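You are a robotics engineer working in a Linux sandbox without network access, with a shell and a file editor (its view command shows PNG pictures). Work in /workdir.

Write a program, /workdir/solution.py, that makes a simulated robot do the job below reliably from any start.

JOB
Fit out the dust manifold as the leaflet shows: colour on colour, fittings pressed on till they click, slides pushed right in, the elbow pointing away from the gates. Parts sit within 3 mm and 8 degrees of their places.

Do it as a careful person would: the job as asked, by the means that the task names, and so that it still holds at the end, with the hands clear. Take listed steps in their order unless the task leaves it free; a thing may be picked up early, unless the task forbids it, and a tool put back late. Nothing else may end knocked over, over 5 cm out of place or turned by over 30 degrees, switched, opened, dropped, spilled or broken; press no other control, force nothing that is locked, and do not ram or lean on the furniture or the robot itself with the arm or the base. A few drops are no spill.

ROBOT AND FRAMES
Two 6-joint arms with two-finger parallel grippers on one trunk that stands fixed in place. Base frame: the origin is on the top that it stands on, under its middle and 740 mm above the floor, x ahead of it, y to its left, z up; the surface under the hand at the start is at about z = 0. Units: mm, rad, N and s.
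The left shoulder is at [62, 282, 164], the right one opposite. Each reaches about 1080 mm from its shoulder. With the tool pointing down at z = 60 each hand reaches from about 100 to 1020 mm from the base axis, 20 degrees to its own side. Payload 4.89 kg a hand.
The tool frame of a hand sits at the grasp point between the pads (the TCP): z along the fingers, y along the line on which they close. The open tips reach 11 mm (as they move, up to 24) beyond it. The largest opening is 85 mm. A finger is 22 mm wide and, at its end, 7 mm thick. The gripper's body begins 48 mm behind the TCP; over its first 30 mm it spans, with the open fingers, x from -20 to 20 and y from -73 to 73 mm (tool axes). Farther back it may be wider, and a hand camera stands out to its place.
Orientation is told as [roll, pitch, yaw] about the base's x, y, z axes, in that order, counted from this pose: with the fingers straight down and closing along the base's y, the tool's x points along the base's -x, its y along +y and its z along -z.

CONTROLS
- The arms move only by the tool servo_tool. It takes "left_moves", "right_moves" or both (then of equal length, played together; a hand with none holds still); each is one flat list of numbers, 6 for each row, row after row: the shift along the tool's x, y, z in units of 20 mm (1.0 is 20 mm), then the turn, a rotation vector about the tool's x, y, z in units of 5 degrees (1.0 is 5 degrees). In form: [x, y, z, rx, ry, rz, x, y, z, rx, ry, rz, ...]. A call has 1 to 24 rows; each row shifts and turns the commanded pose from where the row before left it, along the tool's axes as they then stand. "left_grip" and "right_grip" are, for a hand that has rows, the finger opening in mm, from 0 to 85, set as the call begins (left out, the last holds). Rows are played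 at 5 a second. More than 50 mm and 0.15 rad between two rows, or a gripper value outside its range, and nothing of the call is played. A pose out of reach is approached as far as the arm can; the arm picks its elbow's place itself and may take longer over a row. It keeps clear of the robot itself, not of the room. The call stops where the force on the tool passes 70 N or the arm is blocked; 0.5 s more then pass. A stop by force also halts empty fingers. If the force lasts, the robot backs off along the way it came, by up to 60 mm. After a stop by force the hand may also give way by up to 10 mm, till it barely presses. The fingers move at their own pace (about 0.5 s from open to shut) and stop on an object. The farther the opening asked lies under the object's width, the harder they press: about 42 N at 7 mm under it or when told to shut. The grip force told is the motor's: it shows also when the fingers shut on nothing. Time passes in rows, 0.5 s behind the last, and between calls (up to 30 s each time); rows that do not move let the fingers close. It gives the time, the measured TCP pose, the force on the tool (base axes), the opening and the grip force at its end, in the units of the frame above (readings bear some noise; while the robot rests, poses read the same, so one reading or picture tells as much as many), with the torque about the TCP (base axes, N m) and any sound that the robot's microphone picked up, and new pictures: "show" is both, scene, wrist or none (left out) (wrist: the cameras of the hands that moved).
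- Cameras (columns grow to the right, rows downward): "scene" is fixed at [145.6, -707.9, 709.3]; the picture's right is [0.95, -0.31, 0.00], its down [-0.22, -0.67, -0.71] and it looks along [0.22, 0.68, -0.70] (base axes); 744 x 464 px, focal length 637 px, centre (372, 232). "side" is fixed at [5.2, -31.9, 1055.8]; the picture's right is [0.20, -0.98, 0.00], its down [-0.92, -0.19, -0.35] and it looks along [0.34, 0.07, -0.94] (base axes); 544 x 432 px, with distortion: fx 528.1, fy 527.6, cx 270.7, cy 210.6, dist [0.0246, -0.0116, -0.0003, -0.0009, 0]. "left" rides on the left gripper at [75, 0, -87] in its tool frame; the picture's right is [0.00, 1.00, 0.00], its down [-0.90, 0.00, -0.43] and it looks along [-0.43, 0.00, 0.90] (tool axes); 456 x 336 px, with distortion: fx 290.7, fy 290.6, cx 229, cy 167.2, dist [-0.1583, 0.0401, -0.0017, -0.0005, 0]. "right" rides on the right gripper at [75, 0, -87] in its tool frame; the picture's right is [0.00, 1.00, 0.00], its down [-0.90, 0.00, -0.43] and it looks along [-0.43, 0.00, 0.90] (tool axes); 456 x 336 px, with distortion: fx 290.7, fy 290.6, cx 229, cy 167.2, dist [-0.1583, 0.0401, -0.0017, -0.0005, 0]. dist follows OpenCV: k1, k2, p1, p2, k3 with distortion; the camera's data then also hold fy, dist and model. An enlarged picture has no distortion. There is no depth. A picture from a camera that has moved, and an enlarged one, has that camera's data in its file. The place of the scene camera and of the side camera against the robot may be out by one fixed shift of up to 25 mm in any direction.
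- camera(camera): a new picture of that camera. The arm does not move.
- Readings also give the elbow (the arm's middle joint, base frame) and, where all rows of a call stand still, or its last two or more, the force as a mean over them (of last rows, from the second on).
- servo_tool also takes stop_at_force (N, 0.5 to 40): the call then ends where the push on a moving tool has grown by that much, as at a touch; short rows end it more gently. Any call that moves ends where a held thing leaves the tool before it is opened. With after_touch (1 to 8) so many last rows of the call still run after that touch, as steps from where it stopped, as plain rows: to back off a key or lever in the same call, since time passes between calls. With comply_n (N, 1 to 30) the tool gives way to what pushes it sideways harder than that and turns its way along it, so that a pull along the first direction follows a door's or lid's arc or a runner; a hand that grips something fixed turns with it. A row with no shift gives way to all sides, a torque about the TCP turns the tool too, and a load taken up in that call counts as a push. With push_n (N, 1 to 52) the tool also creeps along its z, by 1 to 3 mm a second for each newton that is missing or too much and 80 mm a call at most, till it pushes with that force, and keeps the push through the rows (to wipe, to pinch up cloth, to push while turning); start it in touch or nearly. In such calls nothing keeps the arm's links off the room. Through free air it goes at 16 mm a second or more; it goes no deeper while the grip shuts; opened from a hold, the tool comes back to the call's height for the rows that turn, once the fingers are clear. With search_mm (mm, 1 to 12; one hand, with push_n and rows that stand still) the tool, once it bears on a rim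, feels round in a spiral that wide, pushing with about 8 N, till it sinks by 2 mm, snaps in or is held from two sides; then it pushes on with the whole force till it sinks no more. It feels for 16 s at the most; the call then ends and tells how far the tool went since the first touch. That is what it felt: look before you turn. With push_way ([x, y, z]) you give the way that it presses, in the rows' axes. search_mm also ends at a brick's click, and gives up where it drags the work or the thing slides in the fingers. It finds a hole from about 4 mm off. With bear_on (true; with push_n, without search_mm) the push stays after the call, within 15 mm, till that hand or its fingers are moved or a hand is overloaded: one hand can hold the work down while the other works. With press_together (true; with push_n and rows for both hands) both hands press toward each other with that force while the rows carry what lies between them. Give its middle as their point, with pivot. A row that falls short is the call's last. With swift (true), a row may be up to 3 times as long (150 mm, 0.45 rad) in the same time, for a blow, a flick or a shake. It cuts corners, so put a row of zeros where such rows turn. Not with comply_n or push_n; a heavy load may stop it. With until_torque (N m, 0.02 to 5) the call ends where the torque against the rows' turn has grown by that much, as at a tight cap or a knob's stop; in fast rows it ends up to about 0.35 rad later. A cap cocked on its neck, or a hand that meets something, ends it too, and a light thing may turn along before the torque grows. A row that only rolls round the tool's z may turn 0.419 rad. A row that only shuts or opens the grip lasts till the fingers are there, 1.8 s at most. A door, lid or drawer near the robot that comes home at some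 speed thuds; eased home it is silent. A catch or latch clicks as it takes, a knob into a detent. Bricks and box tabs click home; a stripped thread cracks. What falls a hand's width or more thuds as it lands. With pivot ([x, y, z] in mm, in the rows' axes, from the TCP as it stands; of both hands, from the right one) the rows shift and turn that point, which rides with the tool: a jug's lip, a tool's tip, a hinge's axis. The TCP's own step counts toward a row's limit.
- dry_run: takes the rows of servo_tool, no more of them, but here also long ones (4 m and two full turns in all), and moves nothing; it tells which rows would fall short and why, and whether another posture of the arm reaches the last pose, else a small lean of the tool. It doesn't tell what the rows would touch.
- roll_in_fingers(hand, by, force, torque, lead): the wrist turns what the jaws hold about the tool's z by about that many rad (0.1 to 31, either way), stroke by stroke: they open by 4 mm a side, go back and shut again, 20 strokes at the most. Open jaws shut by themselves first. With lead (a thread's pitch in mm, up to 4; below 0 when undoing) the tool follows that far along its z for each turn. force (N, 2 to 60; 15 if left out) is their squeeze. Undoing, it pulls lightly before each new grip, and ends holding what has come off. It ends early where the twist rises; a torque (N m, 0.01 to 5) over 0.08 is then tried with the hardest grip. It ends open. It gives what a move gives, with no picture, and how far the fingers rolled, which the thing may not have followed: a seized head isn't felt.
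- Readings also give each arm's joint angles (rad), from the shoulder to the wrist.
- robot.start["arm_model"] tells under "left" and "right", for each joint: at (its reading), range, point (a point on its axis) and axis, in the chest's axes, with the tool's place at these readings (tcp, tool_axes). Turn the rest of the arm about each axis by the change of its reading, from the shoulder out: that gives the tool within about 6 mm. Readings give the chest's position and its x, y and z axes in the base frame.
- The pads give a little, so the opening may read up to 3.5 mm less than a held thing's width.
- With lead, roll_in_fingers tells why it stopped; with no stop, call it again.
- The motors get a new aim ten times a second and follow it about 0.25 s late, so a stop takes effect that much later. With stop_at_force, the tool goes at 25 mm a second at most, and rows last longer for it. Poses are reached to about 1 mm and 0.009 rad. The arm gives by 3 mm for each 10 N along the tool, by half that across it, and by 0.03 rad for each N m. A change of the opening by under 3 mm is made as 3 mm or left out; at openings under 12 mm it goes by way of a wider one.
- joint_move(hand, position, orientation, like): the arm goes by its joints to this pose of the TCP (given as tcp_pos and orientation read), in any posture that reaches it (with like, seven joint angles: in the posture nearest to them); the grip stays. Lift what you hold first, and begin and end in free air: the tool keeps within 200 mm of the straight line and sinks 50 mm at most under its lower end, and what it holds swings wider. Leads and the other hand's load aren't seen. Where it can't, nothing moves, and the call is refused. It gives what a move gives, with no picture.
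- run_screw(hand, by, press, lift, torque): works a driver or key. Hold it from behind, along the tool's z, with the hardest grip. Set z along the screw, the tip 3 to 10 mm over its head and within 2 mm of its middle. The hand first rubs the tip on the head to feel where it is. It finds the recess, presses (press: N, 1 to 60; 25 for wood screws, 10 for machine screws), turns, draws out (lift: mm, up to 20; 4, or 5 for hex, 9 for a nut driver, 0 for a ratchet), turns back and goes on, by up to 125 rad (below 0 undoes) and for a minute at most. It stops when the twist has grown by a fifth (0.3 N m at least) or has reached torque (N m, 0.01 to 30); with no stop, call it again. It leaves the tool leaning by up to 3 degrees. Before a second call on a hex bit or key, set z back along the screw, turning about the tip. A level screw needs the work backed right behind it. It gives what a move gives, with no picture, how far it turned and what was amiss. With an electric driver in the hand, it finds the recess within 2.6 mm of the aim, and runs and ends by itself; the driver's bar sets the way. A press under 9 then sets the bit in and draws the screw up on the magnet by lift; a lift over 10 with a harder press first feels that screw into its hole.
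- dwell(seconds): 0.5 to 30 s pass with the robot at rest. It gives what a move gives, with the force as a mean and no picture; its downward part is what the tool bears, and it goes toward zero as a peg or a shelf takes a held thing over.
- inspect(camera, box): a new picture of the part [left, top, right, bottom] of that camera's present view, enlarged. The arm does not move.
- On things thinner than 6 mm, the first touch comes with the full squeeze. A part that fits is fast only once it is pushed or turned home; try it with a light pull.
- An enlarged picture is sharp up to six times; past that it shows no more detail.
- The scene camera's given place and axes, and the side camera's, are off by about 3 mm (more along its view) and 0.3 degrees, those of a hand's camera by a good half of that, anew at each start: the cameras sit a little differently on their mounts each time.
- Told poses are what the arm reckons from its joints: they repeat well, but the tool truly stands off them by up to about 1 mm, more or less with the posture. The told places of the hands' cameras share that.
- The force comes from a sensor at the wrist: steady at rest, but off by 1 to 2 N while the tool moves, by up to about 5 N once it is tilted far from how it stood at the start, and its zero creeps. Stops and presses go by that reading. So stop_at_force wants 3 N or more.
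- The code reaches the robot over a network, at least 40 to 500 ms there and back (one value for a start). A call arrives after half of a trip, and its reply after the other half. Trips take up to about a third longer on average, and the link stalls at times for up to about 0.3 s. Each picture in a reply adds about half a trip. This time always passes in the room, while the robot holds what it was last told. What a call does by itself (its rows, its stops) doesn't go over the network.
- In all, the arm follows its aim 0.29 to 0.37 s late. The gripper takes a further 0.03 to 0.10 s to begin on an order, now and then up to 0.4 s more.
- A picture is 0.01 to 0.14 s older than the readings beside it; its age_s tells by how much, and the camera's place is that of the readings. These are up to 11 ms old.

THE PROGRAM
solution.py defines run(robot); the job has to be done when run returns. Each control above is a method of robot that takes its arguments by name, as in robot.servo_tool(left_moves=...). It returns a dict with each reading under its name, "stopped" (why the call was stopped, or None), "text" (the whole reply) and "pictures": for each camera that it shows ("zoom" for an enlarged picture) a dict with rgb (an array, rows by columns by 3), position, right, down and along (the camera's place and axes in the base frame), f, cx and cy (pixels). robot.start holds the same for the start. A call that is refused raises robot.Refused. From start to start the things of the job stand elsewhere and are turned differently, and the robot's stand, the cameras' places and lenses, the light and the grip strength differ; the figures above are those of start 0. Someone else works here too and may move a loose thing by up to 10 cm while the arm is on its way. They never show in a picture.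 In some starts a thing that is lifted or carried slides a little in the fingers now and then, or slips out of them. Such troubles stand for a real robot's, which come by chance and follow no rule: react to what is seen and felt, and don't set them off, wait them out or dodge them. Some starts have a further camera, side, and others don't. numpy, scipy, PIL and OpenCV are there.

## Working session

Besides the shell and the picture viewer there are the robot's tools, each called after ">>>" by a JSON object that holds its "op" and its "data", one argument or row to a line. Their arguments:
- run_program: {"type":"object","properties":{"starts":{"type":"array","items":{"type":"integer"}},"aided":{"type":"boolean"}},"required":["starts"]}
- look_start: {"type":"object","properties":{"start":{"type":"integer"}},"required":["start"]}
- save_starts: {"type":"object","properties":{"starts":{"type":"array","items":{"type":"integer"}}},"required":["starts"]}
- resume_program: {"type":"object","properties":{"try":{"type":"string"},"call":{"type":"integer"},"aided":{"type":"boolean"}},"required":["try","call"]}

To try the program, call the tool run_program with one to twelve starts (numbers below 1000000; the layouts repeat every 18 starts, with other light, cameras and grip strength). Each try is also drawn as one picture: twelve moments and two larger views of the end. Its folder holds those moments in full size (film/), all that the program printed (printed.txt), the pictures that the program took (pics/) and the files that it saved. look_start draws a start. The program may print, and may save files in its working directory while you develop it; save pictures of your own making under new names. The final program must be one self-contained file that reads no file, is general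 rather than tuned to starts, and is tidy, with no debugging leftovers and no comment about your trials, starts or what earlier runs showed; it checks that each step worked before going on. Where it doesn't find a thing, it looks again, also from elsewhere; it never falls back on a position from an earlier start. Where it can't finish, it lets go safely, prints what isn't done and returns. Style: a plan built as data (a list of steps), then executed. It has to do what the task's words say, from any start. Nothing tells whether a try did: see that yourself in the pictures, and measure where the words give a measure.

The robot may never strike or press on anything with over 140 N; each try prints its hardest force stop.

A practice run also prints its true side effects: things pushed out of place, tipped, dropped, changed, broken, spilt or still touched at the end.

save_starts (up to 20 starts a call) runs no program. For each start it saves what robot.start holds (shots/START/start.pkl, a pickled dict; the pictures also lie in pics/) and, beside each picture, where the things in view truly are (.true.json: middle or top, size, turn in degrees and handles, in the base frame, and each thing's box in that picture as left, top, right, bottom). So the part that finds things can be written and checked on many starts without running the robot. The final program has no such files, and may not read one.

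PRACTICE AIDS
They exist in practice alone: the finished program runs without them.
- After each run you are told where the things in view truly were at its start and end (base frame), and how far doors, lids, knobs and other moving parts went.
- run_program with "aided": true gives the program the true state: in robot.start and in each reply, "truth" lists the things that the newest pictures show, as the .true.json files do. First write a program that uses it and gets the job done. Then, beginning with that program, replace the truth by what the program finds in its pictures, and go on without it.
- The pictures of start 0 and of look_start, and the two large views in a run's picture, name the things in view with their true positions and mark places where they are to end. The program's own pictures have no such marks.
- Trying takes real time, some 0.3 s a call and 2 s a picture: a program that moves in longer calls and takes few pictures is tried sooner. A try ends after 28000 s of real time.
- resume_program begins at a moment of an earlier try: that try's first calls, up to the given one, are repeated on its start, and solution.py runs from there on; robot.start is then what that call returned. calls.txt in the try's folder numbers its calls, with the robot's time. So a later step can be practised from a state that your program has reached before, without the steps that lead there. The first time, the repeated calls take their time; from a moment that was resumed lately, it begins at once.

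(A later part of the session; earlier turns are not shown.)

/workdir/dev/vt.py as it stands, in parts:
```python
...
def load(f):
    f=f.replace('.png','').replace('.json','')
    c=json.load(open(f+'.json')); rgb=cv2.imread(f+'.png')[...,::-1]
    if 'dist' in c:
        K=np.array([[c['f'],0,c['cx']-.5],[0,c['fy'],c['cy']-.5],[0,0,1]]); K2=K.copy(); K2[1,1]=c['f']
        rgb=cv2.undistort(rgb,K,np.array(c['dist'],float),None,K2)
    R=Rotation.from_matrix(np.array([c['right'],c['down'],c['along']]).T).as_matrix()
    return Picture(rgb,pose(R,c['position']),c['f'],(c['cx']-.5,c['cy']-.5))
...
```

```bash
cd /workdir && cat src/30_picture.py src/50_arm.py src/20_parts.py && cat dev/xlib.py dev/vt.py dev/m5.py
```

```text
# ======================================================================================
# Pictures, and fitting shapes to their edges
# ======================================================================================

class Picture:
    """A picture without distortion. camera is its pose: x to the right, y down, z along the view."""

    def __init__(self, rgb, camera, f, centre):
        self.rgb = np.asarray(rgb, np.float32)
        self.camera, self.f, self.centre = camera, f, np.asarray(centre, float)
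        self.size = np.array(self.rgb.shape[1::-1])
        self.smoothed = {}
        self.screens = []

    @property
    def eye(self):
        return self.camera[:3, 3]

    def project(self, points):
        """Pixels and depths of points."""
        p = (np.asarray(points, float) - self.eye) @ self.camera[:3, :3]
        depth = np.maximum(p[..., 2], 1.0)
        return self.centre + self.f * p[..., :2] / depth[..., None], depth

    def rays(self, pixels):
        xy = (np.asarray(pixels, float) - self.centre) / self.f
        return unit(np.concatenate([xy, np.ones_like(xy[..., :1])], -1) @ self.camera[:3, :3].T)

    def at_height(self, pixels, z):
        rays = self.rays(pixels)
        return self.eye + rays * ((z - self.eye[2]) / np.minimum(rays[..., 2:], -0.05))

    def holds(self, pixels, border=3):
        return np.all((pixels >= border) & (pixels < self.size - border), axis=-1)

    def smooth(self, sigma):
        sigma = max(0.7, round(sigma * 2) / 2)
        if sigma not in self.smoothed:
            self.smoothed[sigma] = cv2.GaussianBlur(np.log(self.rgb + 30), (0, 0), sigma)
        return self.smoothed[sigma]

    def unscreened(self, points):
        """Which points are not hidden behind the fingers or behind things of known pose."""
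        free = self.holds(self.project(points)[0])
        for shape, T, steps in self.screens:
            back = inverse(T)
            lines = sight_lines(apply(back, points[free]), apply(back, self.eye), steps)
            free[free] = shape.distance(lines, filled=True).min(1, initial=1) > 0
        return free


def sample(image, pixels):
    pixels = pixels.astype(np.float32)
    return cv2.remap(image, pixels[..., 0], pixels[..., 1], cv2.INTER_LINEAR,
                     borderMode=cv2.BORDER_REPLICATE)


@dataclass
class Matches:
    """Outline points of a shape and the picture's edges found next to them."""
    points: np.ndarray    # in the base frame
    normals: np.ndarray   # across the edge and across the line of sight
    offsets: np.ndarray   # mm along the normals to the edge
    strengths: np.ndarray  # 0 where there is no edge, up to 1
    index: np.ndarray


def match_edges(picture, T, outline, reach):
    """Look for an edge within reach (mm) to both sides of each outline point."""
    local, tangents, index = outline
    points, tangents = apply(T, local), tangents @ T[:3, :3].T
    normals = np.cross(unit(points - picture.eye), tangents)
    keep = np.linalg.norm(normals, axis=1) > 0.25
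    points, tangents, normals, index = points[keep], tangents[keep], unit(normals[keep]), index[keep]
    if not len(points):
        return Matches(points, normals, np.zeros(0), np.zeros(0), index)
    pixels, depth = picture.project(points)
    along = picture.project(points + tangents)[0] - pixels
    across = unit(along)[:, ::-1] * [-1, 1]
    scale = np.sum((picture.project(points + normals)[0] - pixels) * across, 1)
    per_mm = picture.f / np.median(depth)
    step = max(0.6, reach * per_mm / 9)
    count = int(np.ceil(reach * per_mm / step)) + 2
    ladder = np.arange(-count, count + 1) * step
    image = picture.smooth(step * 0.9)
    line = pixels[:, None] + across[:, None] * ladder[:, None]
    aside = unit(along)[:, None] * max(1.0, 0.6 * per_mm)
    profile = sum(sample(image, line + k * aside) for k in (-1, 0, 1)) / 3
    slope = np.linalg.norm(profile[:, 2:] - profile[:, :-2], axis=2)
    left, middle, right = slope[:, :-2], slope[:, 1:-1], slope[:, 2:]
    bulge = np.maximum(2 * middle - left - right, 1e-6)
    offsets = (ladder[2:-2] + step * 0.5 * (right - left) / bulge) / scale[:, None]
    strengths = np.where((middle >= left) & (middle > right), middle ** 2 / (middle ** 2 + 0.07 ** 2), 0)
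    best = np.argmax(strengths * middle ** 0.25 * np.exp(-np.minimum(offsets / reach, 5) ** 2 * 1.5), 1)
    pick = np.arange(len(points)), best
    return Matches(points, normals, np.where(strengths[pick] > 0, offsets[pick], 0), strengths[pick], index)


def visible_outline(picture, shape, T, every=1):
    local, tangents, index = shape.outline(apply(inverse(T), picture.eye), every)
    free = picture.unscreened(apply(T, local))
    return local[free], tangents[free], index[free]


FREE = np.eye(6)
ON_TABLE = FREE[:, [0, 1, 5]]
COARSE = (6, 4, 3, 2)
FINE = (2, 1.4, 1, 0.7, 0.7)


def fit(pictures, shape, T, reaches=COARSE + FINE, freedom=FREE, every=1):
    """Move pose T till the shape's outline lies on the pictures' edges.

    The columns of freedom are the allowed motions (shift, then turn, in the base frame's axes).
    """
    damping = np.diag([1, 1, 1, 600, 600, 600]) * 0.02
    for reach in reaches:
        outlines = [visible_outline(picture, shape, T, every) for picture in pictures]
        for _ in range(2):
            found = [match_edges(p, T, outline, reach) for p, outline in zip(pictures, outlines)]
            points, normals, offsets, strengths = (
                np.concatenate([getattr(m, name) for m in found])
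                for name in ("points", "normals", "offsets", "strengths"))
            if len(points) < 12:
                return T
            middle = points.mean(0)
            J = np.hstack([normals, np.cross(points - middle, normals)]) @ freedom
            brake = freedom.T @ damping @ freedom * reach ** 2
            move = np.zeros(J.shape[1])
            for width in (1.0, 0.5, 0.3):
                weights = strengths / (1 + ((offsets - J @ move) / (width * reach)) ** 2) ** 2
                move = np.linalg.solve(J.T @ (J * weights[:, None]) + brake, J.T @ (weights * offsets))
            move = freedom @ move
            T = shift(move[:3]) @ about(middle, pose(twist(move[3:]))) @ T
    return T


def agreement(pictures, shape, T, tolerance=0.5):
    """The share of the shape's visible outline that lies on edges in the pictures."""
    scores = []
    for picture in pictures:
        m = match_edges(picture, T, visible_outline(picture, shape, T), 2 * tolerance)
        scores.append(m.strengths * np.exp(-(m.offsets / tolerance) ** 2))
    scores = np.concatenate(scores)
    return scores.sum() / max(len(scores), 60)


# ======================================================================================
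# The robot's body: kinematics, and balls that stand for its links
# ======================================================================================

TOOL_DOWN = pose(np.diag([-1.0, 1.0, -1.0]))
OTHER = {"left": "right", "right": "left"}


def spin(axis, angles):
    """Rotation matrices about one of the three axes, one for each angle (rad)."""
    i, j = (axis + 1) % 3, (axis + 2) % 3
    R = np.tile(np.eye(3), (len(angles), 1, 1))
    R[:, i, i] = R[:, j, j] = np.cos(angles)
    R[:, j, i] = np.sin(angles)
    R[:, i, j] = -R[:, j, i]
    return R


def tip_depth(gap):
    """How far the finger tips reach beyond the TCP at an opening."""
    return float(np.interp(gap, [0, 26, 44, 60, 72, 85], [24.8, 24.3, 22.5, 19.5, 16, 11]))


def gripper_balls(gap):
    """The gripper as rows of x, y, z, radius in the tool frame, the finger pads first."""
    tip, half = tip_depth(gap), gap / 2
    pads, links = [], []
    for s in (-1, 1):
        pads += [(x, s * (half + 3.3), tip - 3.3, 3.3) for x in (-6.5, 0, 6.5)]
        pads += [(x, s * (half + 6.5), tip - back, 6.5) for x in (-4.5, 4.5) for back in (12, 20, 28, 36)]
        for x, t in itertools.product((-1, 1), np.linspace(0, 1, 4)):
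            links.append((x * (8 + 5 * t), s * ((half + 7) * (1 - t) + 13 * t), (tip - 45) * (1 - t) - 82 * t, 6.5))
            links.append((x * 8, s * ((half + 25) * (1 - t) + 63 * t), tip - 53 - 46 * t, 8))
    body = [(0, y, -69, 20) for y in (-20, 0, 20)] + [(0, 0, z, 39) for z in (-105, -135)]
    camera_and_plug = [(83, 0, -100, 21), (55, 0, -113, 12), (-44, 0, -96, 17), (-44, 0, -112, 17)]
    return np.array(pads + links + body + camera_and_plug, float)


PAD_BALLS = 22


class Arm:
    """One arm. The right one is the left one's mirror image, so both are worked out as a left one."""

    # base, shoulder, upper arm, elbow, forearm, and the three links of the wrist
    RADII = np.array([66, 62, 52, 58, 42, 44, 44, 42])
    BALLS = (3, 4, 9, 4, 10, 5, 4, 4)

    def __init__(self, model, chest):
        kept = [0, 1, 3, 4, 5, 6]
        points, axes = np.array(model["point"])[kept] + chest, np.array(model["axis"])[kept]
        self.mirror = np.array([1, np.sign(points[0, 1]), 1])
        self.origin = points[0] * self.mirror
        self.upper, self.fore = (np.linalg.norm(np.cross(points[k + 1] - points[k], axes[1])) for k in (1, 2))
        self.offset = abs((points[4] - points[0]) @ axes[1])
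        self.wrist = np.linalg.norm(points[5] - points[4])
        self.tool = np.linalg.norm(np.array(model["tcp"]) + chest - points[5])
        self.low, self.high = np.array(model["range"])[kept].T + [[0.11], [-0.11]]
        self.low[2], self.low[4], self.high[4] = 0.4, 0.35, np.pi - 0.35   # off the singular postures

    def chain(self, Q):
        """Tool poses (n, 4, 4) and the ends of the links' axes (n, 8, 2, 3) for joint angles (n, 6)."""
        Q = np.atleast_2d(Q)
        pan = spin(2, -Q[:, 0])
        side = -pan[:, :, 1]
        upper, fore = ((pan @ spin(1, a))[:, :, 2] for a in (Q[:, 1], Q[:, 1] + Q[:, 2]))
        bent = pan @ spin(1, Q[:, 1] + Q[:, 2] - Q[:, 3])
        R = bent @ spin(0, Q[:, 4] - np.pi / 2) @ spin(2, Q[:, 5]) @ TOOL_DOWN[:3, :3]
        shoulder = np.tile(self.origin, (len(Q), 1))
        elbow = shoulder + self.upper * upper
        first = elbow + self.fore * fore
        second = first + self.offset * side
        third = second + self.wrist * bent[:, :, 0]
        links = np.array([(shoulder * [1, 1, 0], shoulder + 15 * Z),
                          (shoulder + 38 * side, shoulder + 158 * side),
                          (shoulder + 138 * side, elbow + 138 * side),
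                          (elbow + 20 * side, elbow + 150 * side),
                          (elbow + 7 * side, first + 7 * side),
                          (first - 13 * side, second),
                          (second - 12 * bent[:, :, 0], third + 10 * bent[:, :, 0]),
                          (third - 20 * R[:, :, 2], third + 80 * R[:, :, 2])])
        T = np.tile(HERE, (len(Q), 1, 1))
        T[:, :3, :3] = R * np.outer(self.mirror, self.mirror)
        T[:, :3, 3] = (third + self.tool * R[:, :, 2]) * self.mirror
        return T, links.transpose(2, 0, 1, 3) * self.mirror

    def solve(self, T):
        """Joint angles (n, 6) for tool poses; rows of nan where the arm does not get there."""
        T = np.reshape(T, (-1, 4, 4))
        R = T[:, :3, :3] * np.outer(self.mirror, self.mirror)
        w = T[:, :3, 3] * self.mirror - self.tool * R[:, :, 2] - self.origin
        radius = np.hypot(w[:, 0], w[:, 1])
        pan = np.arctan2(w[:, 1], w[:, 0]) + np.arcsin(np.minimum(self.offset / radius, 1))
        N = spin(2, -pan) @ R @ TOOL_DOWN[:3, :3]
        bent, lean = np.arctan2(N[:, 0, 2], N[:, 2, 2]), -np.arcsin(np.clip(N[:, 1, 2], -1, 1))
        rest = spin(0, -lean) @ spin(1, -bent) @ N
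        out = w[:, 0] * np.cos(pan) + w[:, 1] * np.sin(pan) - self.wrist * np.cos(bent)
        up = w[:, 2] + self.wrist * np.sin(bent)
        cosine = (out ** 2 + up ** 2 - self.upper ** 2 - self.fore ** 2) / (2 * self.upper * self.fore)
        elbow = np.arccos(np.clip(cosine, -1, 1))
        lift = np.arctan2(out, up) - np.arctan2(self.fore * np.sin(elbow), self.upper + self.fore * np.cos(elbow))
        Q = np.stack([-pan, lift, elbow, lift + elbow - bent, lean + np.pi / 2,
                      np.arctan2(rest[:, 1, 0], rest[:, 0, 0])], 1)
        Q[np.any((Q < self.low) | (Q > self.high), 1) | (radius < self.offset + 25)] = np.nan
        return Q

    def link_balls(self, links):
        """Centres (n, k, 3) and radii (k) of balls along the links, and the link that each is on."""
        link = np.repeat(np.arange(8), self.BALLS)
        share = np.concatenate([np.linspace(0, 1, n) for n in self.BALLS])[:, None]
        return links[:, link, 0] * (1 - share) + links[:, link, 1] * share, self.RADII[link], link


def placed(T, balls):
    """Centres (n, k, 3) of balls given in a frame, for n poses of that frame."""
    return balls[:, :3] @ T[:, :3, :3].transpose(0, 2, 1) + T[:, None, :3, 3]


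# ======================================================================================
# The parts. Each frame has its origin under the part's middle and z up, as it is fitted;
# y points from the manifold's front (the gates' slots) to its back (the elbow's outlet).
# ======================================================================================

def add_spigot(shape, at):
    frame = shift(at)
    shape.drum(18, 0, 11, frame)
    shape.drum(16.5, 11, 12, frame, rims=(1,))
    shape.drum(15, 0.5, 13, frame, hollow=True, rims=(0,))
    shape.ring(15, 12, frame)


def make_base():
    shape = Shape(4.0)
    shape.box((-150, -85, -62), (150, 85, 0))
    for x in (-90, 0, 90):
        add_spigot(shape, (x, -42, 0))
        add_spigot(shape, (x, 42, 0))
        shape.box((x - 25, -13, 0), (x + 25, -6, 6))
    return shape


def make_gate():
    shape = Shape()
    shape.box((-28, -28, 0), (28, 28, 27))
    add_spigot(shape, (0, 0, 27))
    for x, y in itertools.product((-23, 23), repeat=2):
        shape.ring(2.5, 27.3, shift(x, y, 0))
    shape.loop([(-22, -28, 18), (22, -28, 18), (22, -28, 23), (-22, -28, 23)])
    return shape


def make_cap():
    shape = Shape()
    shape.drum(22, 0, 17, rims=(0,))
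    shape.drum(21, 17, 18, rims=())
    shape.ring(20.5, 16.5, thickness=1.5)
    return shape


def make_cuff():
    shape = Shape()
    shape.drum(22, 0, 20)
    shape.drum(18, 20, 46, rims=(1,))
    shape.drum(17, 46, 50, rims=(1,))
    shape.drum(15, 22, 51, hollow=True, rims=())
    shape.ring(15, 50)
    return shape


OUTLET = shift(0, 0, 46) @ turn(X, -90)


def make_elbow():
    shape = Shape()
    shape.drum(22, 0, 20)
    shape.bend(26, 20, pose(np.array([-Y, Z, -X]).T, (0, 26, 20)))
    shape.drum(22, 30, 42, OUTLET)
    shape.drum(20, 26, 30, OUTLET, rims=())
    shape.drum(18.3, -1, 14, hollow=True, rims=())
    shape.ring(18.3, 0)
    shape.drum(18, 30, 43, OUTLET, hollow=True, rims=())
    shape.ring(18, 42, OUTLET)
    return shape


def make_slide():
    shape = Shape()
    shape.box((-14, -14, 0), (14, 0, 24), fillet=1.5)
    shape.box((-21.5, 0, 0), (21.5, 53, 4))
    return shape
import numpy as np, time, json
from scipy.spatial.transform import Rotation as Rot
R0=np.diag([-1.,1,-1]); M=np.diag([1.,-1,1])
def rv(v): return Rot.from_rotvec(v).as_matrix()
def Rz(a): return rv([0,0,a])
def Ry(a): return rv([0,a,0])
def Rx(a): return rv([a,0,0])
def fk(h,q):
    q0,q1,q2,q3,q4,q5=q
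    A=Rz(-q0); p=np.array([60,420,164.])+A@[0,-134,0]
    p=p+A@Ry(q1)@[0,0,425]+A@Ry(q1+q2)@[0,0,392]
    B=A@Ry(q1+q2-q3); p=p+B@[100,0,0]
    R=B@Rx(q4-np.pi/2)@Rz(q5)@R0
    p=p+R@[0,0,242]
    return (p,R) if h=='left' else (M@p,M@R@M)
def ik(h,p,R):
    p=np.array(p,float)
    if h=='right': p,R=M@p,M@R@M
    w=p-242*R[:,2]-[60,420,164]
    r=np.hypot(w[0],w[1])
    if r<134: return None
    a=np.arctan2(w[1],w[0])+np.arcsin(134/r)
    N=Rz(-a)@R@R0; w=Rz(-a)@w
    z=N[:,2]
    b=np.arctan2(z[0],z[2]); c=-np.arcsin(z[1])
    K=(Ry(b)@Rx(c)).T@N; q5=np.arctan2(K[1,0],K[0,0])
    w=w-Ry(b)@[100,0,0]; d=np.hypot(w[0],w[2])
    cs=(d*d-425**2-392**2)/(2*425*392)
    if abs(cs)>1: return None
    q2=np.arccos(cs); q1=np.arctan2(w[0],w[2])-np.arctan2(392*np.sin(q2),425+392*cs)
    return np.array([-a,q1,q2,q1+q2-b,c+np.pi/2,q5])
def down(yaw=0,tilt=0):
    return Rz(np.radians(yaw))@Ry(np.radians(tilt))@R0
class X:
    def __init__(s,robot):
        s.r=robot; s.last=dict(robot.start)
    def call(s,name,**k):
        t=time.time(); r=getattr(s.r,name)(**k); s.dt=time.time()-t
        s.last.update(r); return r
    def pose(s,h):
        return np.array(s.last[h+'_tcp_pos']),Rot.from_euler('xyz',s.last[h+'_orientation']).as_matrix()@R0
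    def q(s,h): return np.delete(s.last[h+'_joint angles'],2)
    def rows(s,poses):
        out=[]
        for (p,R),(p2,R2) in zip(poses,poses[1:]):
            out.append(list(R.T@(p2-p)/20)+list(np.degrees(Rot.from_matrix(R.T@R2).as_rotvec())/5))
        return out
    def play(s,h,rows,grip=None,**k):
        for i in range(0,len(rows),24):
            kk=dict(k); kk[h+'_moves']=[float(v) for r in rows[i:i+24] for v in r]
            if grip is not None: kk[h+'_grip']=grip
            r=s.call('servo_tool',**kk)
            if r['stopped']: print('STOPPED',r['stopped']); break
        return r
    def line(s,h,p2,R2=None,step=40,hold=0,**k):
        p,R=s.pose(h); R2=R if R2 is None else R2; p2=np.array(p2,float)
        w=Rot.from_matrix(R.T@R2).as_rotvec()
        n=int(max(1,np.ceil(np.linalg.norm(p2-p)/step),np.ceil(np.linalg.norm(w)/0.14)))
        return s.play(h,s.rows([(p+(p2-p)*t,R@rv(w*t)) for t in np.linspace(0,1,n+1)])+[[0]*6]*hold,**k)
    def jgo(s,h,q2,**k):
        q=s.q(h); n=1
        while True:
            P=[fk(h,q+(np.array(q2)-q)*t) for t in np.linspace(0,1,n+1)]
            rows=np.array(s.rows(P))
            if np.linalg.norm(rows[:,:3],axis=1).max()*20<48 and np.radians(np.linalg.norm(rows[:,3:],axis=1).max()*5)<0.145: break
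            n+=1
        return s.play(h,list(rows),**k)
    def go(s,h,p,R,**k):
        q=ik(h,p,R); assert q is not None,(h,p)
        return s.jgo(h,q,**k)
    def grip(s,h,g): return s.play(h,[[0]*6],grip=g)
    def view(s,h,target,yaw,dist,tilt=0):
        R=down(yaw,tilt); al=R@[-0.432,0,0.902]
        return s.go(h,np.array(target)-al*dist-R@[75,0,-87],R)
    def zoom(s,h,target,rad):
        p,R=s.pose(h); c=p+R@[75,0,-87]; d=np.array(target)-c
        al,dn,rt=R@[-0.432,0,0.902],R@[-0.902,0,-0.432],R[:,1]
        x,y=d@rt/(d@al),d@dn/(d@al); k=1-0.158*(x*x+y*y)
        u,v=229+290.7*x*k,167+290.7*y*k; w=290.7*rad/(d@al)
        box=[max(0,u-w*1.357),max(0,v-w),min(456,u+w*1.357),min(336,v+w)]
        return s.call('inspect',camera=h,box=[int(round(b)) for b in box])
    def brief(s,h,r,tag=''):
        print(tag,'t',r['t'],'pos',r[h+'_tcp_pos'],'ori',r[h+'_orientation'],'F',r[h+'_wrist_force'],'T',r[h+'_torque'],'gap',r[h+'_finger_gap'],r[h+'_grip_force'],'|',r['stopped'],'|',[l for l in r['text'].split('\n') if not l.startswith(('left_','right_','chest','t:'))])
def aim(x,h,cam,target,right):
    al=np.array(target,float)-cam; al/=np.linalg.norm(al); rt=np.array(right,float); rt-=al*(al@rt); rt/=np.linalg.norm(rt); dn=np.cross(al,rt)
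    R=np.stack([rt,dn,al],1)@np.array([[0,1,0],[-0.902,0,-0.432],[-0.432,0,0.902]])
    return x.go(h,np.array(cam)-R@[75,0,-87],R)
def tip(g): return np.interp(g,[0,26,44,60,85],[24.8,24.3,22.5,19.5,11])
import json,glob,sys,os
exec(''.join(open(f).read() for f in sorted(glob.glob('/workdir/src/[123]*.py'))))
def load(f):
    f=f.replace('.png','').replace('.json','')
    c=json.load(open(f+'.json')); rgb=cv2.imread(f+'.png')[...,::-1]
    if 'dist' in c:
        K=np.array([[c['f'],0,c['cx']-.5],[0,c['fy'],c['cy']-.5],[0,0,1]]); K2=K.copy(); K2[1,1]=c['f']
        rgb=cv2.undistort(rgb,K,np.array(c['dist'],float),None,K2)
    R=Rotation.from_matrix(np.array([c['right'],c['down'],c['along']]).T).as_matrix()
    return Picture(rgb,pose(R,c['position']),c['f'],(c['cx']-.5,c['cy']-.5))
def draw(pic,items,s=2):
    im=cv2.resize(np.clip(pic.rgb[...,::-1],0,255).astype(np.uint8),None,fx=s,fy=s,interpolation=cv2.INTER_CUBIC)
    for shape,T in items:
        l,t,i=visible_outline(pic,shape,T)
        for u in pic.project(apply(T,l))[0]:
            u=((u+.5)*s-.5); cv2.circle(im,(int(u[0]*16),int(u[1]*16)),int(12*min(s,1.5)),(0,255,0),-1,cv2.LINE_AA,4)
    return im
sys.path.insert(0,'/workdir/tmp')
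from mont import mont
def desc(T): return f"at {T[:3,3].round(1)} yaw {heading(T[:3,0]):.1f} tilt {angle_between(T[:3,2],Z):.1f}"
def rect(pic,T,xr,yr,s=4,grid=10):
    xs=np.arange(xr[0],xr[1],1/s)+.5/s; ys=np.arange(yr[1],yr[0],-1/s)-.5/s
    G=np.stack([*np.meshgrid(xs,ys),np.zeros((len(ys),len(xs)))],-1)
    im=np.ascontiguousarray(np.clip(sample(pic.rgb,pic.project(apply(T,G))[0]),0,255)[...,::-1].astype(np.uint8))
    for x in range(int(np.ceil(xr[0]/grid))*grid,xr[1],grid):
        for y in range(int(np.ceil(yr[0]/grid))*grid,yr[1],grid):
            cv2.circle(im,(int((x-xr[0])*s),int((yr[1]-y)*s)),2 if x==0 or y==0 else 1,(0,255,0),-1)
    return im
import glob,pickle,re
exec(''.join(open(f).read() for f in sorted(glob.glob('/workdir/src/[15]0*.py'))))
d=pickle.load(open('/workdir/shots/1/start.pkl','rb'))
A={h:Arm(d['arm_model'][h],np.array(d['chest position'])) for h in OTHER}
for h in A:
    a=A[h]; q=np.delete(d[h+'_joint angles'],2); T=a.chain(q)[0]; print(a.origin,a.upper,a.fore,a.offset,a.wrist,a.tool,T[0,:3,3],d[h+'_tcp_pos'],np.abs(a.solve(T)-q).max())
out=pickle.load(open('/workdir/runs/007_start1/probes.pkl','rb'))
N='base shoulder upper elbow fore w1 w2 w3'.split()
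def clear(T,qr,gap,gr):
    a=A['left']; a.low[:]=-9; a.high[:]=9
    q=a.solve(T)
    if np.isnan(q).any(): return 999,'nan'
    T,L=a.chain(q); c,r,l=a.link_balls(L); g=gripper_balls(gap); gc=placed(T,g)[0]
    C=np.vstack([c[0],gc]); R=np.r_[r,g[:,3]]; names=[N[i] for i in l]+['pad']*22+['link']*32+['body']*5+['cam']*2+['plug']*2
    lk=np.r_[l,[8]*len(g)]
    res=[]
    for k in range(5):
        dd=rod_distance(C,*L[0,k],a.RADII[k])-R; dd[lk<(5 if k<3 else 7 if k==3 else 8)]=999
        res.append((dd.min(),names[dd.argmin()]+'-'+N[k]))
    T2,L2=A['right'].chain(qr)
    for k in range(8):
        dd=rod_distance(C,*L2[0,k],a.RADII[k])-R; res.append((dd.min(),names[dd.argmin()]+'-R'+N[k]))
    g2=gripper_balls(gr); dd=(np.linalg.norm(C[:,None]-placed(T2,g2)[0],axis=2)-g2[:,3]).min(1)-R; res.append((dd.min(),names[dd.argmin()]+'-Rgrip'))
    for n,dd in (('foot',rod_distance(C,(0,0,0),(0,0,60),50)-R),('plate',box_distance(C,(-100,-30,95),(66,30,130))-R),('pole',rod_distance(C,(0,0,130),(-140,0,800),20)-R)):
        res.append((dd.min(),names[dd.argmin()]+'-'+n))
    return min(res)
for tag,h,P,ql,qr,gl,gr,text in out:
    m=re.search(r'\(row (\d+): ([^;]*); short by ([\d.]+)',text)
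    k=int(m.group(1)) if m else 25
    if m and 'meet' not in m.group(2): 
        continue
    cs=[clear(pose(R,p),qr,gl,gr) for p,R in P[:k+1]]
    ok=min(cs[:k])
    if m or ok[0]<25: print(tag,f'ok {ok[0]:.0f} {ok[1]}', f'| fail {cs[k][0]:.0f} {cs[k][1]} short {m.group(3)} {m.group(2)[18:]} {P[k][0].round()}' if m else '')
```

```bash
cd /workdir && cat dev/m4.py dev/e4.py && python3 - <<'E'
import pickle,pprint
d=pickle.load(open('/workdir/shots/1/start.pkl','rb'))
pprint.pprint(d['arm_model']['left'],width=200,compact=True)
print([k for k in d])
E
```

```text
from vt import *
import sys
def spig(s,at,p):
    f=shift(at)
    s.lathe([(p['ro'],0),(p['ro'],p['zc']),(p['rt'],12)],f)
    s.lathe([(p['ri'],p['zf']),(p['ri'],12)],f,hollow=True)
SP=dict(ro=18,zc=10.5,rt=16.6,ri=15,zf=0.8)
def base(p):
    s=Shape(3.0); s.box((-150,-85,-62),(150,85,0))
    for x in (-p['px'],0,p['px']):
        spig(s,(x,p['y0'],0),p); spig(s,(x,p['y1'],0),p); s.box((x-p['bw'],p['b0'],0),(x+p['bw'],p['b1'],p['bh']))
    return s
def gate(p):
    s=Shape(1.5); s.box((-28,-28,0),(28,28,p['h'])); spig(s,(0,0,p['h']),p)
    for x,y in itertools.product((-p['rx'],p['rx']),repeat=2): s.ring(p['rr'],p['h']+p['rz'],shift(x,y,0)); s.ring(p['r2'],p['h']+p['rz2'],shift(x,y,0))
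    s.loop([(-p['w'],-28,p['z0']),(p['w'],-28,p['z0']),(p['w'],-28,p['z1']),(-p['w'],-28,p['z1'])])
    s.lathe([(p['rs'],0),(p['rs'],14)],hollow=True,plain=(1,))
    return s
def cuff(p):
    s=Shape(1.5); pr=[(22,0),(22,p['zs']),(p['rn'],p['zn']),(p['rb'],p['zb'])]
    for k in (1,2,3): pr+=[(p['rt'],p['zb']+k*(50-p['zb'])/4),(p['rb'],p['zb']+k*(50-p['zb'])/4)]
    pr+=[(p['rt'],50)]
    s.lathe(pr,plain=(4,6,8)); s.lathe([(p['rs'],0),(p['rs'],19),(p['ri'],23),(p['ri'],50)],hollow=True,plain=(1,2))
    return s
def cap(p):
    s=Shape(1.5); s.lathe([(22,0),(22,18-p['f']),(22-p['f']*.29,18-p['f']*.29),(22-p['f'],18)],plain=(1,2,3)); s.ring(22-p['f'],18-p['f'],thickness=p['f'])
    return s
def elbow(p):
    s=Shape(1.5); O=shift(0,0,p['H'])@turn(X,-90)
    s.lathe([(22,0),(22,p['zs'])]); s.bend(p['R'],p['r'],pose(np.array([-Y,Z,-X]).T,(0,p['R'],p['H']-p['R'])))
    s.lathe([(p['ro'],p['y0']),(p['ro'],p['y1'])],O); s.lathe([(p['r'],p['R']),(p['r'],p['y0'])],O,plain=(0,1))
    s.lathe([(p['rs'],0),(p['rs'],14)],hollow=True,plain=(1,)); s.lathe([(p['ri'],30),(p['ri'],p['y1'])],O,hollow=True,plain=(0,))
    return s
def slide(p):
    s=Shape(1.5); s.box((-p['w'],p['y0'],0),(p['w'],p['y1'],p['h']),fillet=p['f'])
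    s.box((-21.5,0,0),(21.5,p['L'],p['t']))
    s.loop([(-p['wt'],p['Lt'],p['c']),(p['wt'],p['Lt'],p['c']),(p['wt'],p['Lt'],p['t']-p['c']),(-p['wt'],p['Lt'],p['t']-p['c'])])
    return s
P=lambda r,n:load(glob.glob(f'/workdir/runs/00{r}_start1/pics/{n:03d}*.png')[0])
def bundle(make,p,views,fixed=()):
    pics=[v[0] for v in views]; Ts=[fit([v[0]],make(p),v[1],COARSE) for v in views]
    keys=[k for k in p if k not in fixed]; p0=dict(p)
    for reach in (2,2,1.5,1.5,1,1,1,.7,.7,.7,.5,.5,.5):
        s=make(p); ds=[make({**p,k:p[k]+1e-4}) for k in keys]
        rows=[];rs=[];ws=[]
        for i,(pic,T) in enumerate(zip(pics,Ts)):
            m=match_edges(pic,T,visible_outline(pic,s,T),reach); eye=apply(inverse(T),pic.eye)
            J=np.zeros((len(m.points),6*len(pics)+len(keys)))
            J[:,6*i:6*i+6]=np.hstack([m.normals,np.cross(m.points-T[:3,3],m.normals)])
            for j,d in enumerate(ds):
                if len(d.edges)==len(s.edges): J[:,6*len(pics)+j]=np.sum((apply(T,d.edge_points(eye,m.index))-m.points)*m.normals,1)/1e-4
            rows.append(J);rs.append(m.offsets);ws.append(m.strengths/(1+(m.offsets/(.5*reach))**2)**2)
        J,r,w=np.vstack(rows),np.concatenate(rs),np.concatenate(ws)
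        H=J.T@(J*w[:,None])+np.eye(J.shape[1])*.05; d=np.linalg.solve(H,J.T@(w*r))
        for i in range(len(pics)): Ts[i]=shift(d[6*i:6*i+3])@about(Ts[i][:3,3],pose(twist(d[6*i+3:6*i+6])))@Ts[i]
        for j,k in enumerate(keys): p[k]+=d[6*len(pics)+j]
    sd=np.sqrt(np.diag(np.linalg.inv(H)))[6*len(pics):]*.2
    print(make.__name__,', '.join(f'{k} {p[k]:.2f}({e:.2f})' for k,e in zip(keys,sd)))
    for pic,T in zip(pics,Ts): print('   ',desc(T),round(agreement([pic],make(p),T),2))
    return [draw(pic,[(make(p),T)],1) for pic,T in zip(pics,Ts)]
ims=[]
B=shift(262.5,-15,62)@turn(Z,-86.3)@shift(0,-3,0)
ims+=bundle(base,dict(SP,px=90,y0=-36.5,y1=48.5,bw=23,b0=-7,b1=0,bh=6),[(P(4,n),B) for n in (26,27,30,31)])[2:]
G=shift(283,223.6,10)@turn(Z,-94)
ims+=bundle(gate,dict(SP,h=27,rx=23,rr=2.5,rz=.3,r2=1.1,rz2=.8,w=22,z0=16,z1=21,rs=18.4),[(P(4,n),G) for n in (6,9,11,15,18)]+[(P(6,56),about((300,100,200),turn(X,-51.6))@shift(301.5,100,180.5)@turn(Z,-180))])[::5]
ims+=bundle(cuff,dict(zs=20,rn=16.5,zn=24,rb=18.8,zb=26,rt=17,rs=18.4,ri=15),[(P(4,n),shift(370,342,10)) for n in (20,23)]+[(P(6,85),shift(300,100,173.5)),(P(6,89),shift(300,100,173.5))])[:3]
ims+=bundle(cap,dict(f=1.5),[(P(4,n),shift(263,-339,9)) for n in (36,40)])[1:]
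S=shift(342,-258,18)@turn(Z,-97)
ims+=bundle(slide,dict(w=14,y0=-14,y1=1.5,h=24,f=1.5,L=51,t=4,wt=20.5,Lt=53,c=1),[(P(4,n),S) for n in (35,39,43)]+[(P(6,120),shift(312,-100,186)@turn(Z,-90))])
best=None
ep=dict(H=46,zs=20,R=24,r=19.5,ro=22,y0=30,y1=42,rs=18.4,ri=17)
p=P(4,46); es=elbow(ep)
for a in (-10,0,10):
  for b in (-25,-12,0,12,25):
    for c in (0,15,-15):
        E=shift(358,-406,27)@turn(X,b)@turn(Y,c)@turn(Z,a)@pose(np.array([-Z*-1,-Y,X]).T)@shift(0,-10,-34)
        T=fit([p,P(4,49)],es,E,(8,6,4,3,2,1.5),every=3); sc=agreement([p,P(4,49)],es,T,1)
        if best is None or sc>best[0]: best=sc,T
print(best[0],best[1].round(2))
ims+=bundle(elbow,ep,[(P(4,n),best[1]) for n in (46,49,53,56,58)])[:4]
mont(ims,'/workdir/tmp/a.png',4)
import sys,pickle
def run(robot):
    sys.stdout=open('log.txt','w',buffering=1)
    x=X_(robot); rng=np.random.default_rng(int(robot.start['pictures']['left']['rgb'].sum())); out=[]
    x.line('left',[380,300,245]); x.line('right',[380,-300,245])
    def probe(h,p2,R2,tag):
        rows=x.rows([x.pose(h),(np.array(p2,float),R2)])
        p,R=x.pose(h); w=Rot.from_matrix(R.T@R2).as_rotvec()
        P=[(p+(np.array(p2)-p)*t,R@rv(w*t)) for t in np.linspace(0,1,25)]
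        r=robot.dry_run(**{h+'_moves':[float(v) for r in x.rows(P) for v in r]})
        out.append((tag,h,P,x.q('left'),x.q('right'),x.last['left_finger_gap'],x.last['right_finger_gap'],r['text']))
        if len(out)<4: print(r)
    for k in range(70):
        a=rng.uniform(-1.6,0.6); rr=rng.uniform(130,200)
        probe('left',[60+rr*np.cos(a),420+rr*np.sin(a),rng.uniform(30,200)],Rz(rng.uniform(0,6.3))@down(0,rng.choice([0,20,35]))@Rz(rng.uniform(0,6.3)) if k%2 else down(rng.uniform(-150,150)),'self')
    for k in range(30):
        probe('left',[rng.uniform(-20,60),rng.uniform(-30,100),rng.uniform(40,250)],down(rng.uniform(-170,100)),'pole')
    x.go('right',[200,-700,280],down(-90))
    for k in range(30):
        a=rng.uniform(0.2,2); rr=rng.uniform(60,120)
        probe('left',[60+rr*np.cos(a),-420+rr*np.sin(a),rng.uniform(30,60)],down(rng.uniform(-170,70)),'other')
    C=np.array([300,0,200.])
    for flip in (0,180):
        G=Rx(np.radians(45))@down(90 if flip==0 else -90)
        x.go('right',C-G[:,2]*16.5,G,grip=44)
        for yaw in (0,170,90):
            Rr=Rx(np.radians(-45))@down(yaw)
            x.go('left',C-Rr[:,2]*130,Rr,grip=60)
            probe('left',C+Rr[:,2]*0,Rr,f'hand{flip},{yaw}')
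            print(out[-1][0],out[-1][-1])
        x.go('left',[380,300,245],down(0))
    pickle.dump(out,open('probes.pkl','wb'))
X_=X
{'at': [0.08116, -0.07889, 0.0, 1.7935, 1.71548, 1.56783, 0.07749],
 'axis': [[0.0, 0.0, -1.0], [0.0811, 0.9967, 0.0], [0.0, 0.0, 0.0], [0.0811, 0.9967, 0.0], [-0.0811, -0.9967, 0.0], [0.9967, -0.0811, 0.0007], [-0.0005, 0.0029, 1.0]],
 'point': [[60.0, 420.0, 0.0], [48.8, 282.5, 0.0], [48.8, 282.5, 0.0], [26.1, 415.7, 423.7], [412.7, 384.3, 367.5], [402.4, 257.7, 367.5], [502.2, 249.3, 267.6]],
 'range': [[-2.96706, 2.96706], [-1.65806, 1.95477], [0.0, 0.0], [0.03491, 2.86234], [-1.15192, 4.76475], [-2.96706, 2.96706], [-3.05433, 3.05433]],
 'slides': [False, False, False, False, False, False, False],
 'tcp': [502.2, 248.9, 125.5],
 'tool_axes': [[-1.0, 0.0038, -0.0005], [0.0038, 1.0, -0.0029], [0.0005, -0.0029, -1.0]]}
['stopped', 'text', 't', 'left_tcp_pos', 'left_orientation', 'left_wrist_force', 'left_torque', 'left_finger_gap', 'left_grip_force', 'left_joint angles', 'left_elbow', 'right_tcp_pos', 'right_orientation', 'right_wrist_force', 'right_torque', 'right_finger_gap', 'right_grip_force', 'right_joint angles', 'right_elbow', 'chest position', 'chest axes', 'pictures', 'arm_model']
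```

View /workdir/start0/pics/000_scene.png

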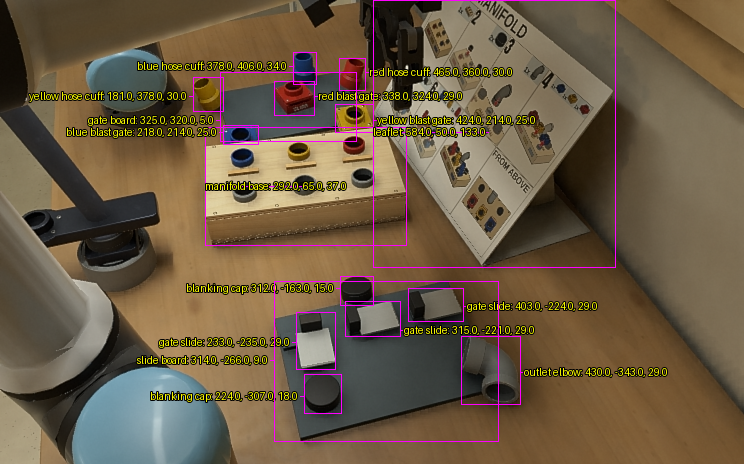

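```bash
cd /workdir && python3 - <<'E'
s=open('src/50_arm.py').read()
s=s.replace('''        self.wrist = np.linalg.norm(points[5] - points[4])
        self.tool = np.linalg.norm(np.array(model["tcp"]) + chest - points[5])
''','''        self.wrist = abs((points[5] - points[4]) @ axes[4])
        self.tool = abs((np.array(model["tcp"]) + chest - points[4]) @ axes[5])
''')
open('src/50_arm.py','w').write(s)
E
python3 dev/m5.py | cut -c1-130 | awk 'NR<=2 || /fail/' | sed 's/the robot.s body/body/; s/the other arm/other/' | head -70
```

```text
[ 60.  419.9 164.1] 425.01406894619504 391.9210748065758 133.99577000000002 100.08197000000001 242.07542 [502.05774   248.2001778 
[ 60.  420.1 164.1] 425.0080603835025 391.9570306664749 133.96655 99.96128999999999 242.00752000000003 [ 439.08482893 -180.6805090
self ok 24 link-shoulder | fail 14 link-shoulder short 7.0  body [194. 279. 158.]
self ok 24 cam-shoulder | fail 999 nan short 10.0  body [286. 383. 159.]
self ok 27 link-shoulder | fail 21 link-shoulder short 6.0  body [188. 277. 175.]
self ok 46 w1-base | fail 28 w1-base short 3.0  body [285. 408. 100.]
self ok 25 cam-shoulder | fail 11 elbow-pole short 6.0  body [265. 424. 125.]
self ok 25 link-shoulder | fail 16 elbow-pole short 10.0  body [263. 420.  95.]
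self ok 28 pad-shoulder | fail 21 pad-shoulder short 6.0  body [164. 263. 190.]
self ok 26 elbow-pole | fail -13 elbow-pole short 13.0  body [302. 414. 186.]
self ok 30 link-shoulder | fail 18 link-shoulder short 6.0  body [250. 356. 109.]
self ok 17 link-shoulder | fail 10 link-shoulder short 4.0  body [200. 365. 125.]
self ok 17 cam-shoulder | fail 5 cam-shoulder short 10.0  body [253. 334. 100.]
self ok 8 cam-shoulder | fail -1 cam-shoulder short 8.0  body [177. 270.  93.]
self ok 29 link-shoulder | fail 15 link-shoulder short 8.0  body [216. 300. 155.]
self ok 32 pad-shoulder | fail 20 pad-shoulder short 4.0  body [203. 300. 183.]
self ok 13 cam-shoulder | fail 6 cam-shoulder short 11.0  body [193. 313.  82.]
self ok 27 link-shoulder | fail 17 link-shoulder short 5.0  body [256. 406. 160.]
self ok 23 pad-shoulder | fail 12 pad-shoulder short 13.0  body [164. 273. 183.]
self ok 16 cam-shoulder | fail 3 cam-shoulder short 15.0  body [183. 279. 134.]
self ok 26 link-shoulder | fail 18 link-shoulder short 7.0  body [205. 287. 167.]
self ok 21 link-shoulder | fail 15 link-shoulder short 4.0  body [237. 360. 148.]
self ok 20 cam-shoulder | fail 12 cam-shoulder short 8.0  body [154. 254. 142.]
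self ok 37 w1-base | fail 25 w1-base short 7.0  body [295. 369. 133.]
self ok 13 cam-shoulder | fail 5 cam-shoulder short 7.0  body [203. 282. 104.]
self ok 9 link-shoulder | fail 9 link-shoulder short 11.0  body [130. 260. 135.]
self ok 35 link-shoulder | fail 21 link-shoulder short 6.0  body [265. 391. 131.]
self ok 30 pad-shoulder | fail 17 pad-shoulder short 8.0  body [242. 372. 172.]
self ok 23 cam-shoulder | fail 13 cam-shoulder short 4.0  body [237. 340. 108.]
self ok 22 link-shoulder | fail 17 link-shoulder short 13.0  body [110. 264.  75.]
self ok 27 link-shoulder | fail 17 link-shoulder short 11.0  body [248. 341. 110.]
self ok 22 cam-shoulder | fail 13 cam-shoulder short 4.0  body [194. 289.  78.]
self ok 17 cam-shoulder | fail 9 cam-shoulder short 11.0  body [170. 266. 140.]
self ok 31 link-shoulder | fail 24 link-shoulder short 3.0  body [253. 340. 108.]
self ok 28 link-shoulder | fail 16 link-shoulder short 9.0  body [249. 343. 129.]
self ok 37 link-shoulder | fail 999 nan short 8.0  body [269. 349. 133.]
self ok 23 link-shoulder | fail 19 link-shoulder short 3.0  body [231. 340. 100.]
self ok 15 elbow-pole | fail -4 elbow-pole short 6.0  body [262. 434. 141.]
self ok 11 elbow-pole | fail -9 elbow-pole short 11.0  body [255. 427. 143.]
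self ok 36 link-shoulder | fail 18 link-shoulder short 4.0  body [292. 374. 171.]
self ok 27 elbow-pole | fail 10 elbow-pole short 8.0  body [261. 419. 157.]
self ok 31 pad-shoulder | fail 999 nan short 3.0  body [200. 259. 206.]
self ok 31 pad-shoulder | fail 19 pad-shoulder short 5.0  body [239. 366. 196.]
self ok 27 link-shoulder | fail 10 link-shoulder short 7.0  body [246. 292. 115.]
self ok 33 link-shoulder | fail 21 link-shoulder short 5.0  body [231. 307. 149.]
self ok 35 elbow-pole | fail 1 elbow-pole short 9.0  body [291. 352. 174.]
self ok 20 cam-shoulder | fail 5 cam-shoulder short 11.0  body [258. 396. 113.]
self ok 30 link-shoulder | fail 17 link-shoulder short 12.0  body [204. 288. 121.]
self ok 19 elbow-pole | fail 2 elbow-pole short 9.0  body [253. 417. 100.]
self ok 35 w1-base | fail 29 w2-upper short 9.0  body [234. 440.  39.]
self ok 32 link-shoulder | fail 24 link-shoulder short 4.0  body [266. 406.  77.]
self ok 10 elbow-pole | fail -11 elbow-pole short 13.0  body [288. 398. 146.]
self ok 32 link-shoulder | fail 23 link-shoulder short 5.0  body [248. 329. 117.]
self ok 25 link-shoulder | fail 17 link-shoulder short 10.0  body [237. 319. 122.]
self ok 18 link-shoulder | fail 11 link-shoulder short 4.0  body [225. 339. 149.]
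self ok 29 cam-shoulder | fail 15 cam-shoulder short 4.0  body [264. 408. 130.]
self ok 24 link-shoulder | fail 13 link-shoulder short 11.0  body [243. 343. 106.]
pole ok -21 pad-plate | fail -21 pad-plate short 21.0  body [ 21.  34. 109.]
pole ok -15 pad-plate | fail -22 pad-plate short 12.0  body [ 36.  59. 109.]
pole ok -10 cam-pole | fail -13 cam-pole short 16.0  body [17. 43. 80.]
pole ok -2 link-pole | fail -19 link-pole short 9.0  body [ 41.  27. 220.]
pole ok 7 link-pole | fail -1 link-pole short 3.0  body [ -5.  90. 186.]
pole ok -10 link-pole | fail -11 link-pole short 20.0  body [ 35.   7. 167.]
pole ok -9 cam-pole | fail -22 cam-pole short 14.0  body [37. 89. 68.]
pole ok -16 cam-pole | fail -33 cam-pole short 19.0  body [42. 73. 89.]
pole ok -19 pad-plate | fail -16 pad-foot short 10.0  body [50. 10. 77.]
pole ok -1 cam-pole | fail -5 pad-plate short 17.0  body [13. 73. 99.]
pole ok -13 body-plate | fail -23 body-plate short 19.0  body [50. 44. 58.]
pole ok -2 link-pole | fail -18 link-pole short 19.0  body [ 20.  -6. 176.]
pole ok 0 plug-pole | fail -20 plug-pole short 11.0  body [27. 45. 99.]
```

```bash
cd /workdir && ls shots/3/pics && python3 - <<'E'
import json,pickle,glob
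t=json.load(open(glob.glob('shots/3/pics/*scene*.true.json')[0]))
print(type(t), list(t)[:3] if isinstance(t,dict) else '')
for x in (t if isinstance(t,list) else t['things']): print(json.dumps(x)[:330])
for k in range(18):
    d=pickle.load(open(f'shots/{k}/start.pkl','rb')); print(k,d['left_tcp_pos'],d['right_tcp_pos'],d['left_orientation'][2],d['chest position'],list(d['pictures']))
print({k:v for k,v in d['pictures']['left'].items() if k!='rgb'})
E
```

```text
000_left.json
000_left.png
000_left.true.json
000_right.json
000_right.png
000_right.true.json
000_scene.json
000_scene.png
000_scene.true.json
000_side.json
000_side.png
000_side.true.json
<class 'dict'> ['time_s', 'things']
{"name": "manifold base", "centre": [337.0, -68.0, 37.0], "size": [300.0, 170.0, 74.0], "yaw": -92.0, "tilt": 0, "foot_top_z": [0.0, 74.0], "box": [299, 149, 385, 236]}
{"name": "gate slide", "centre": [244.0, -301.0, 29.0], "size": [43.0, 67.0, 24.0], "yaw": -88.0, "tilt": 0, "foot_top_z": [17.0, 41.0], "box": [343, 120, 373, 142]}
{"name": "gate slide", "centre": [331.0, -297.0, 29.0], "size": [43.0, 67.0, 24.0], "yaw": -88.0, "tilt": 0, "foot_top_z": [17.0, 41.0], "box": [307, 127, 337, 150]}
{"name": "gate slide", "centre": [419.0, -294.0, 29.0], "size": [43.0, 67.0, 24.0], "yaw": -88.0, "tilt": 0, "foot_top_z": [17.0, 41.0], "box": [271, 135, 301, 158]}
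{"name": "red blast gate", "centre": [315.0, 239.0, 29.0], "size": [56.0, 56.0, 39.0], "yaw": -65.0, "tilt": 0, "foot_top_z": [9.0, 48.0], "box": [365, 323, 405, 366]}
{"name": "red hose cuff", "centre": [419.0, 322.0, 31.0], "size": [44.0, 44.0, 50.0], "yaw": 81.0, "tilt": 21, "foot_top_z": [-1.0, 63.0], "box": [329, 384, 353, 408]}
{"name": "yellow blast gate", "centre": [448.0, 167.0, 29.0], "size": [56.0, 56.0, 39.0], "yaw": 158.0, "tilt": 0, "foot_top_z": [9.0, 48.0], "box": [293, 309, 327, 344]}
{"name": "yellow hose cuff", "centre": [187.0, 281.0, 31.0], "size": [44.0, 44.0, 50.0], "yaw": 7.0, "tilt": 20, "foot_top_z": [-1.0, 62.0], "box": [439, 334, 468, 364]}
{"name": "blue blast gate", "centre": [213.0, 154.0, 29.0], "size": [56.0, 56.0, 39.0], "yaw": -93.0, "tilt": 0, "foot_top_z": [9.0, 48.0], "box": [407, 288, 440, 312]}
{"name": "blue hose cuff", "centre": [410.0, 251.0, 34.0], "size": [44.0, 44.0, 50.0], "yaw": 5.0, "tilt": 0, "foot_top_z": [9.0, 59.0], "box": [327, 346, 350, 374]}
{"name": "outlet elbow", "centre": [413.0, -358.0, 29.0], "size": [44.0, 64.0, 68.0], "yaw": -63.0, "tilt": 98, "foot_top_z": [1.0, 58.0], "box": [272, 118, 299, 142]}
{"name": "blanking cap", "centre": [267.0, -374.0, 18.0], "size": [44.0, 44.0, 18.0], "yaw": 53.0, "tilt": 0, "foot_top_z": [9.0, 27.0], "box": [333, 103, 351, 121]}
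{"name": "blanking cap", "centre": [336.0, -387.0, 18.0], "size": [44.0, 44.0, 18.0], "yaw": -88.0, "tilt": 0, "foot_top_z": [9.0, 27.0], "box": [305, 104, 323, 122]}
{"name": "leaflet", "centre": [596.0, -67.0, 133.0], "size": [420.0, 193.0, 265.0], "yaw": -90.0, "tilt": 0, "foot_top_z": [0.0, 265.0], "box": [162, 133, 284, 347]}
{"name": "gate board", "centre": [325.0, 220.0, 5.0], "size": [180.0, 250.0, 9.0], "yaw": -90.0, "tilt": 0, "foot_top_z": [0.0, 9.0], "box": [313, 291, 451, 399]}
{"name": "slide board", "centre": [334.0, -342.0, 9.0], "size": [180.0, 250.0, 17.0], "yaw": -88.0, "tilt": 0, "foot_top_z": [0.0, 17.0], "box": [264, 93, 378, 160]}
0 [529.7, 294.3, 291.2] [375.6, -99.4, 301.7] 0.002 [0.0, -0.1, 164.3] ['scene', 'right', 'left', 'side']
1 [502.1, 249.0, 289.2] [439.0, -180.3, 245.8] -0.004 [-0.0, -0.1, 164.1] ['scene', 'right', 'left', 'side']
2 [456.3, 129.8, 245.7] [511.8, -229.6, 246.2] 0.0 [-0.1, 0.0, 163.8] ['scene', 'right', 'left', 'side']
3 [544.6, 135.0, 245.8] [597.8, -453.1, 300.3] 0.0 [-0.0, -0.1, 164.1] ['scene', 'right', 'left', 'side']
4 [368.8, 121.5, 339.8] [548.7, -311.4, 364.5] 0.0 [-0.1, 0.0, 163.9] ['scene', 'right', 'left', 'side']
5 [451.5, 147.2, 289.8] [359.8, -146.7, 334.1] 0.0 [0.1, 0.1, 164.0] ['scene', 'right', 'left', 'side']
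6 [518.9, 212.3, 245.6] [440.4, -177.7, 246.0] 0.0 [0.1, -0.0, 163.9] ['scene', 'right', 'left', 'side']
7 [572.9, 301.4, 305.6] [369.2, -120.4, 287.6] 0.0 [0.1, -0.1, 164.0] ['scene', 'right', 'left', 'side']
8 [523.3, 201.1, 245.5] [522.8, -288.9, 367.1] 0.0 [-0.1, 0.0, 164.0] ['scene', 'right', 'left', 'side']
9 [373.8, 105.2, 284.7] [556.9, -378.2, 294.6] 0.002 [0.1, -0.1, 164.2] ['scene', 'right', 'left', 'side']
10 [480.9, 288.9, 283.6] [443.6, -170.2, 245.5] 0.0 [0.1, -0.0, 164.1] ['scene', 'right', 'left', 'side']
11 [556.3, 330.4, 345.0] [377.6, -91.6, 350.9] 0.001 [0.1, -0.3, 163.9] ['scene', 'right', 'left', 'side']
12 [539.0, 279.4, 374.3] [538.4, -158.4, 246.3] 0.0 [-0.0, -0.1, 164.0] ['scene', 'right', 'left', 'side']
13 [547.4, 120.7, 244.8] [330.4, -203.9, 334.3] 0.002 [0.0, -0.1, 164.1] ['scene', 'right', 'left', 'side']
14 [560.4, 26.0, 245.8] [556.0, -441.1, 293.8] 0.0 [-0.0, 0.1, 164.2] ['scene', 'right', 'left', 'side']
15 [461.8, 110.4, 244.9] [470.8, -305.6, 276.9] -0.002 [-0.1, 0.1, 164.1] ['scene', 'right', 'left', 'side']
16 [640.5, 319.3, 331.9] [361.0, -143.5, 325.0] 0.0 [0.1, 0.1, 164.0] ['scene', 'right', 'left', 'side']
17 [382.0, 68.4, 299.4] [412.3, -234.8, 282.7] 0.0 [-0.0, -0.1, 164.0] ['scene', 'right', 'left', 'side']
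{'position': array([307.4,  67.7, 386.7]), 'right': array([-1.3e-03,  1.0e+00, -2.0e-04]), 'down': array([0.9034, 0.0012, 0.4287]), 'along': array([ 4.287e-01,  4.000e-04, -9.034e-01]), 'f': 290.7, 'cx': 229.0, 'cy': 167.2, 'fy': 290.6, 'dist': array([-0.1583,  0.0401, -0.0017, -0.0005,  0.    ]), 'model': 'radial', 'age_s': 0.031}
```

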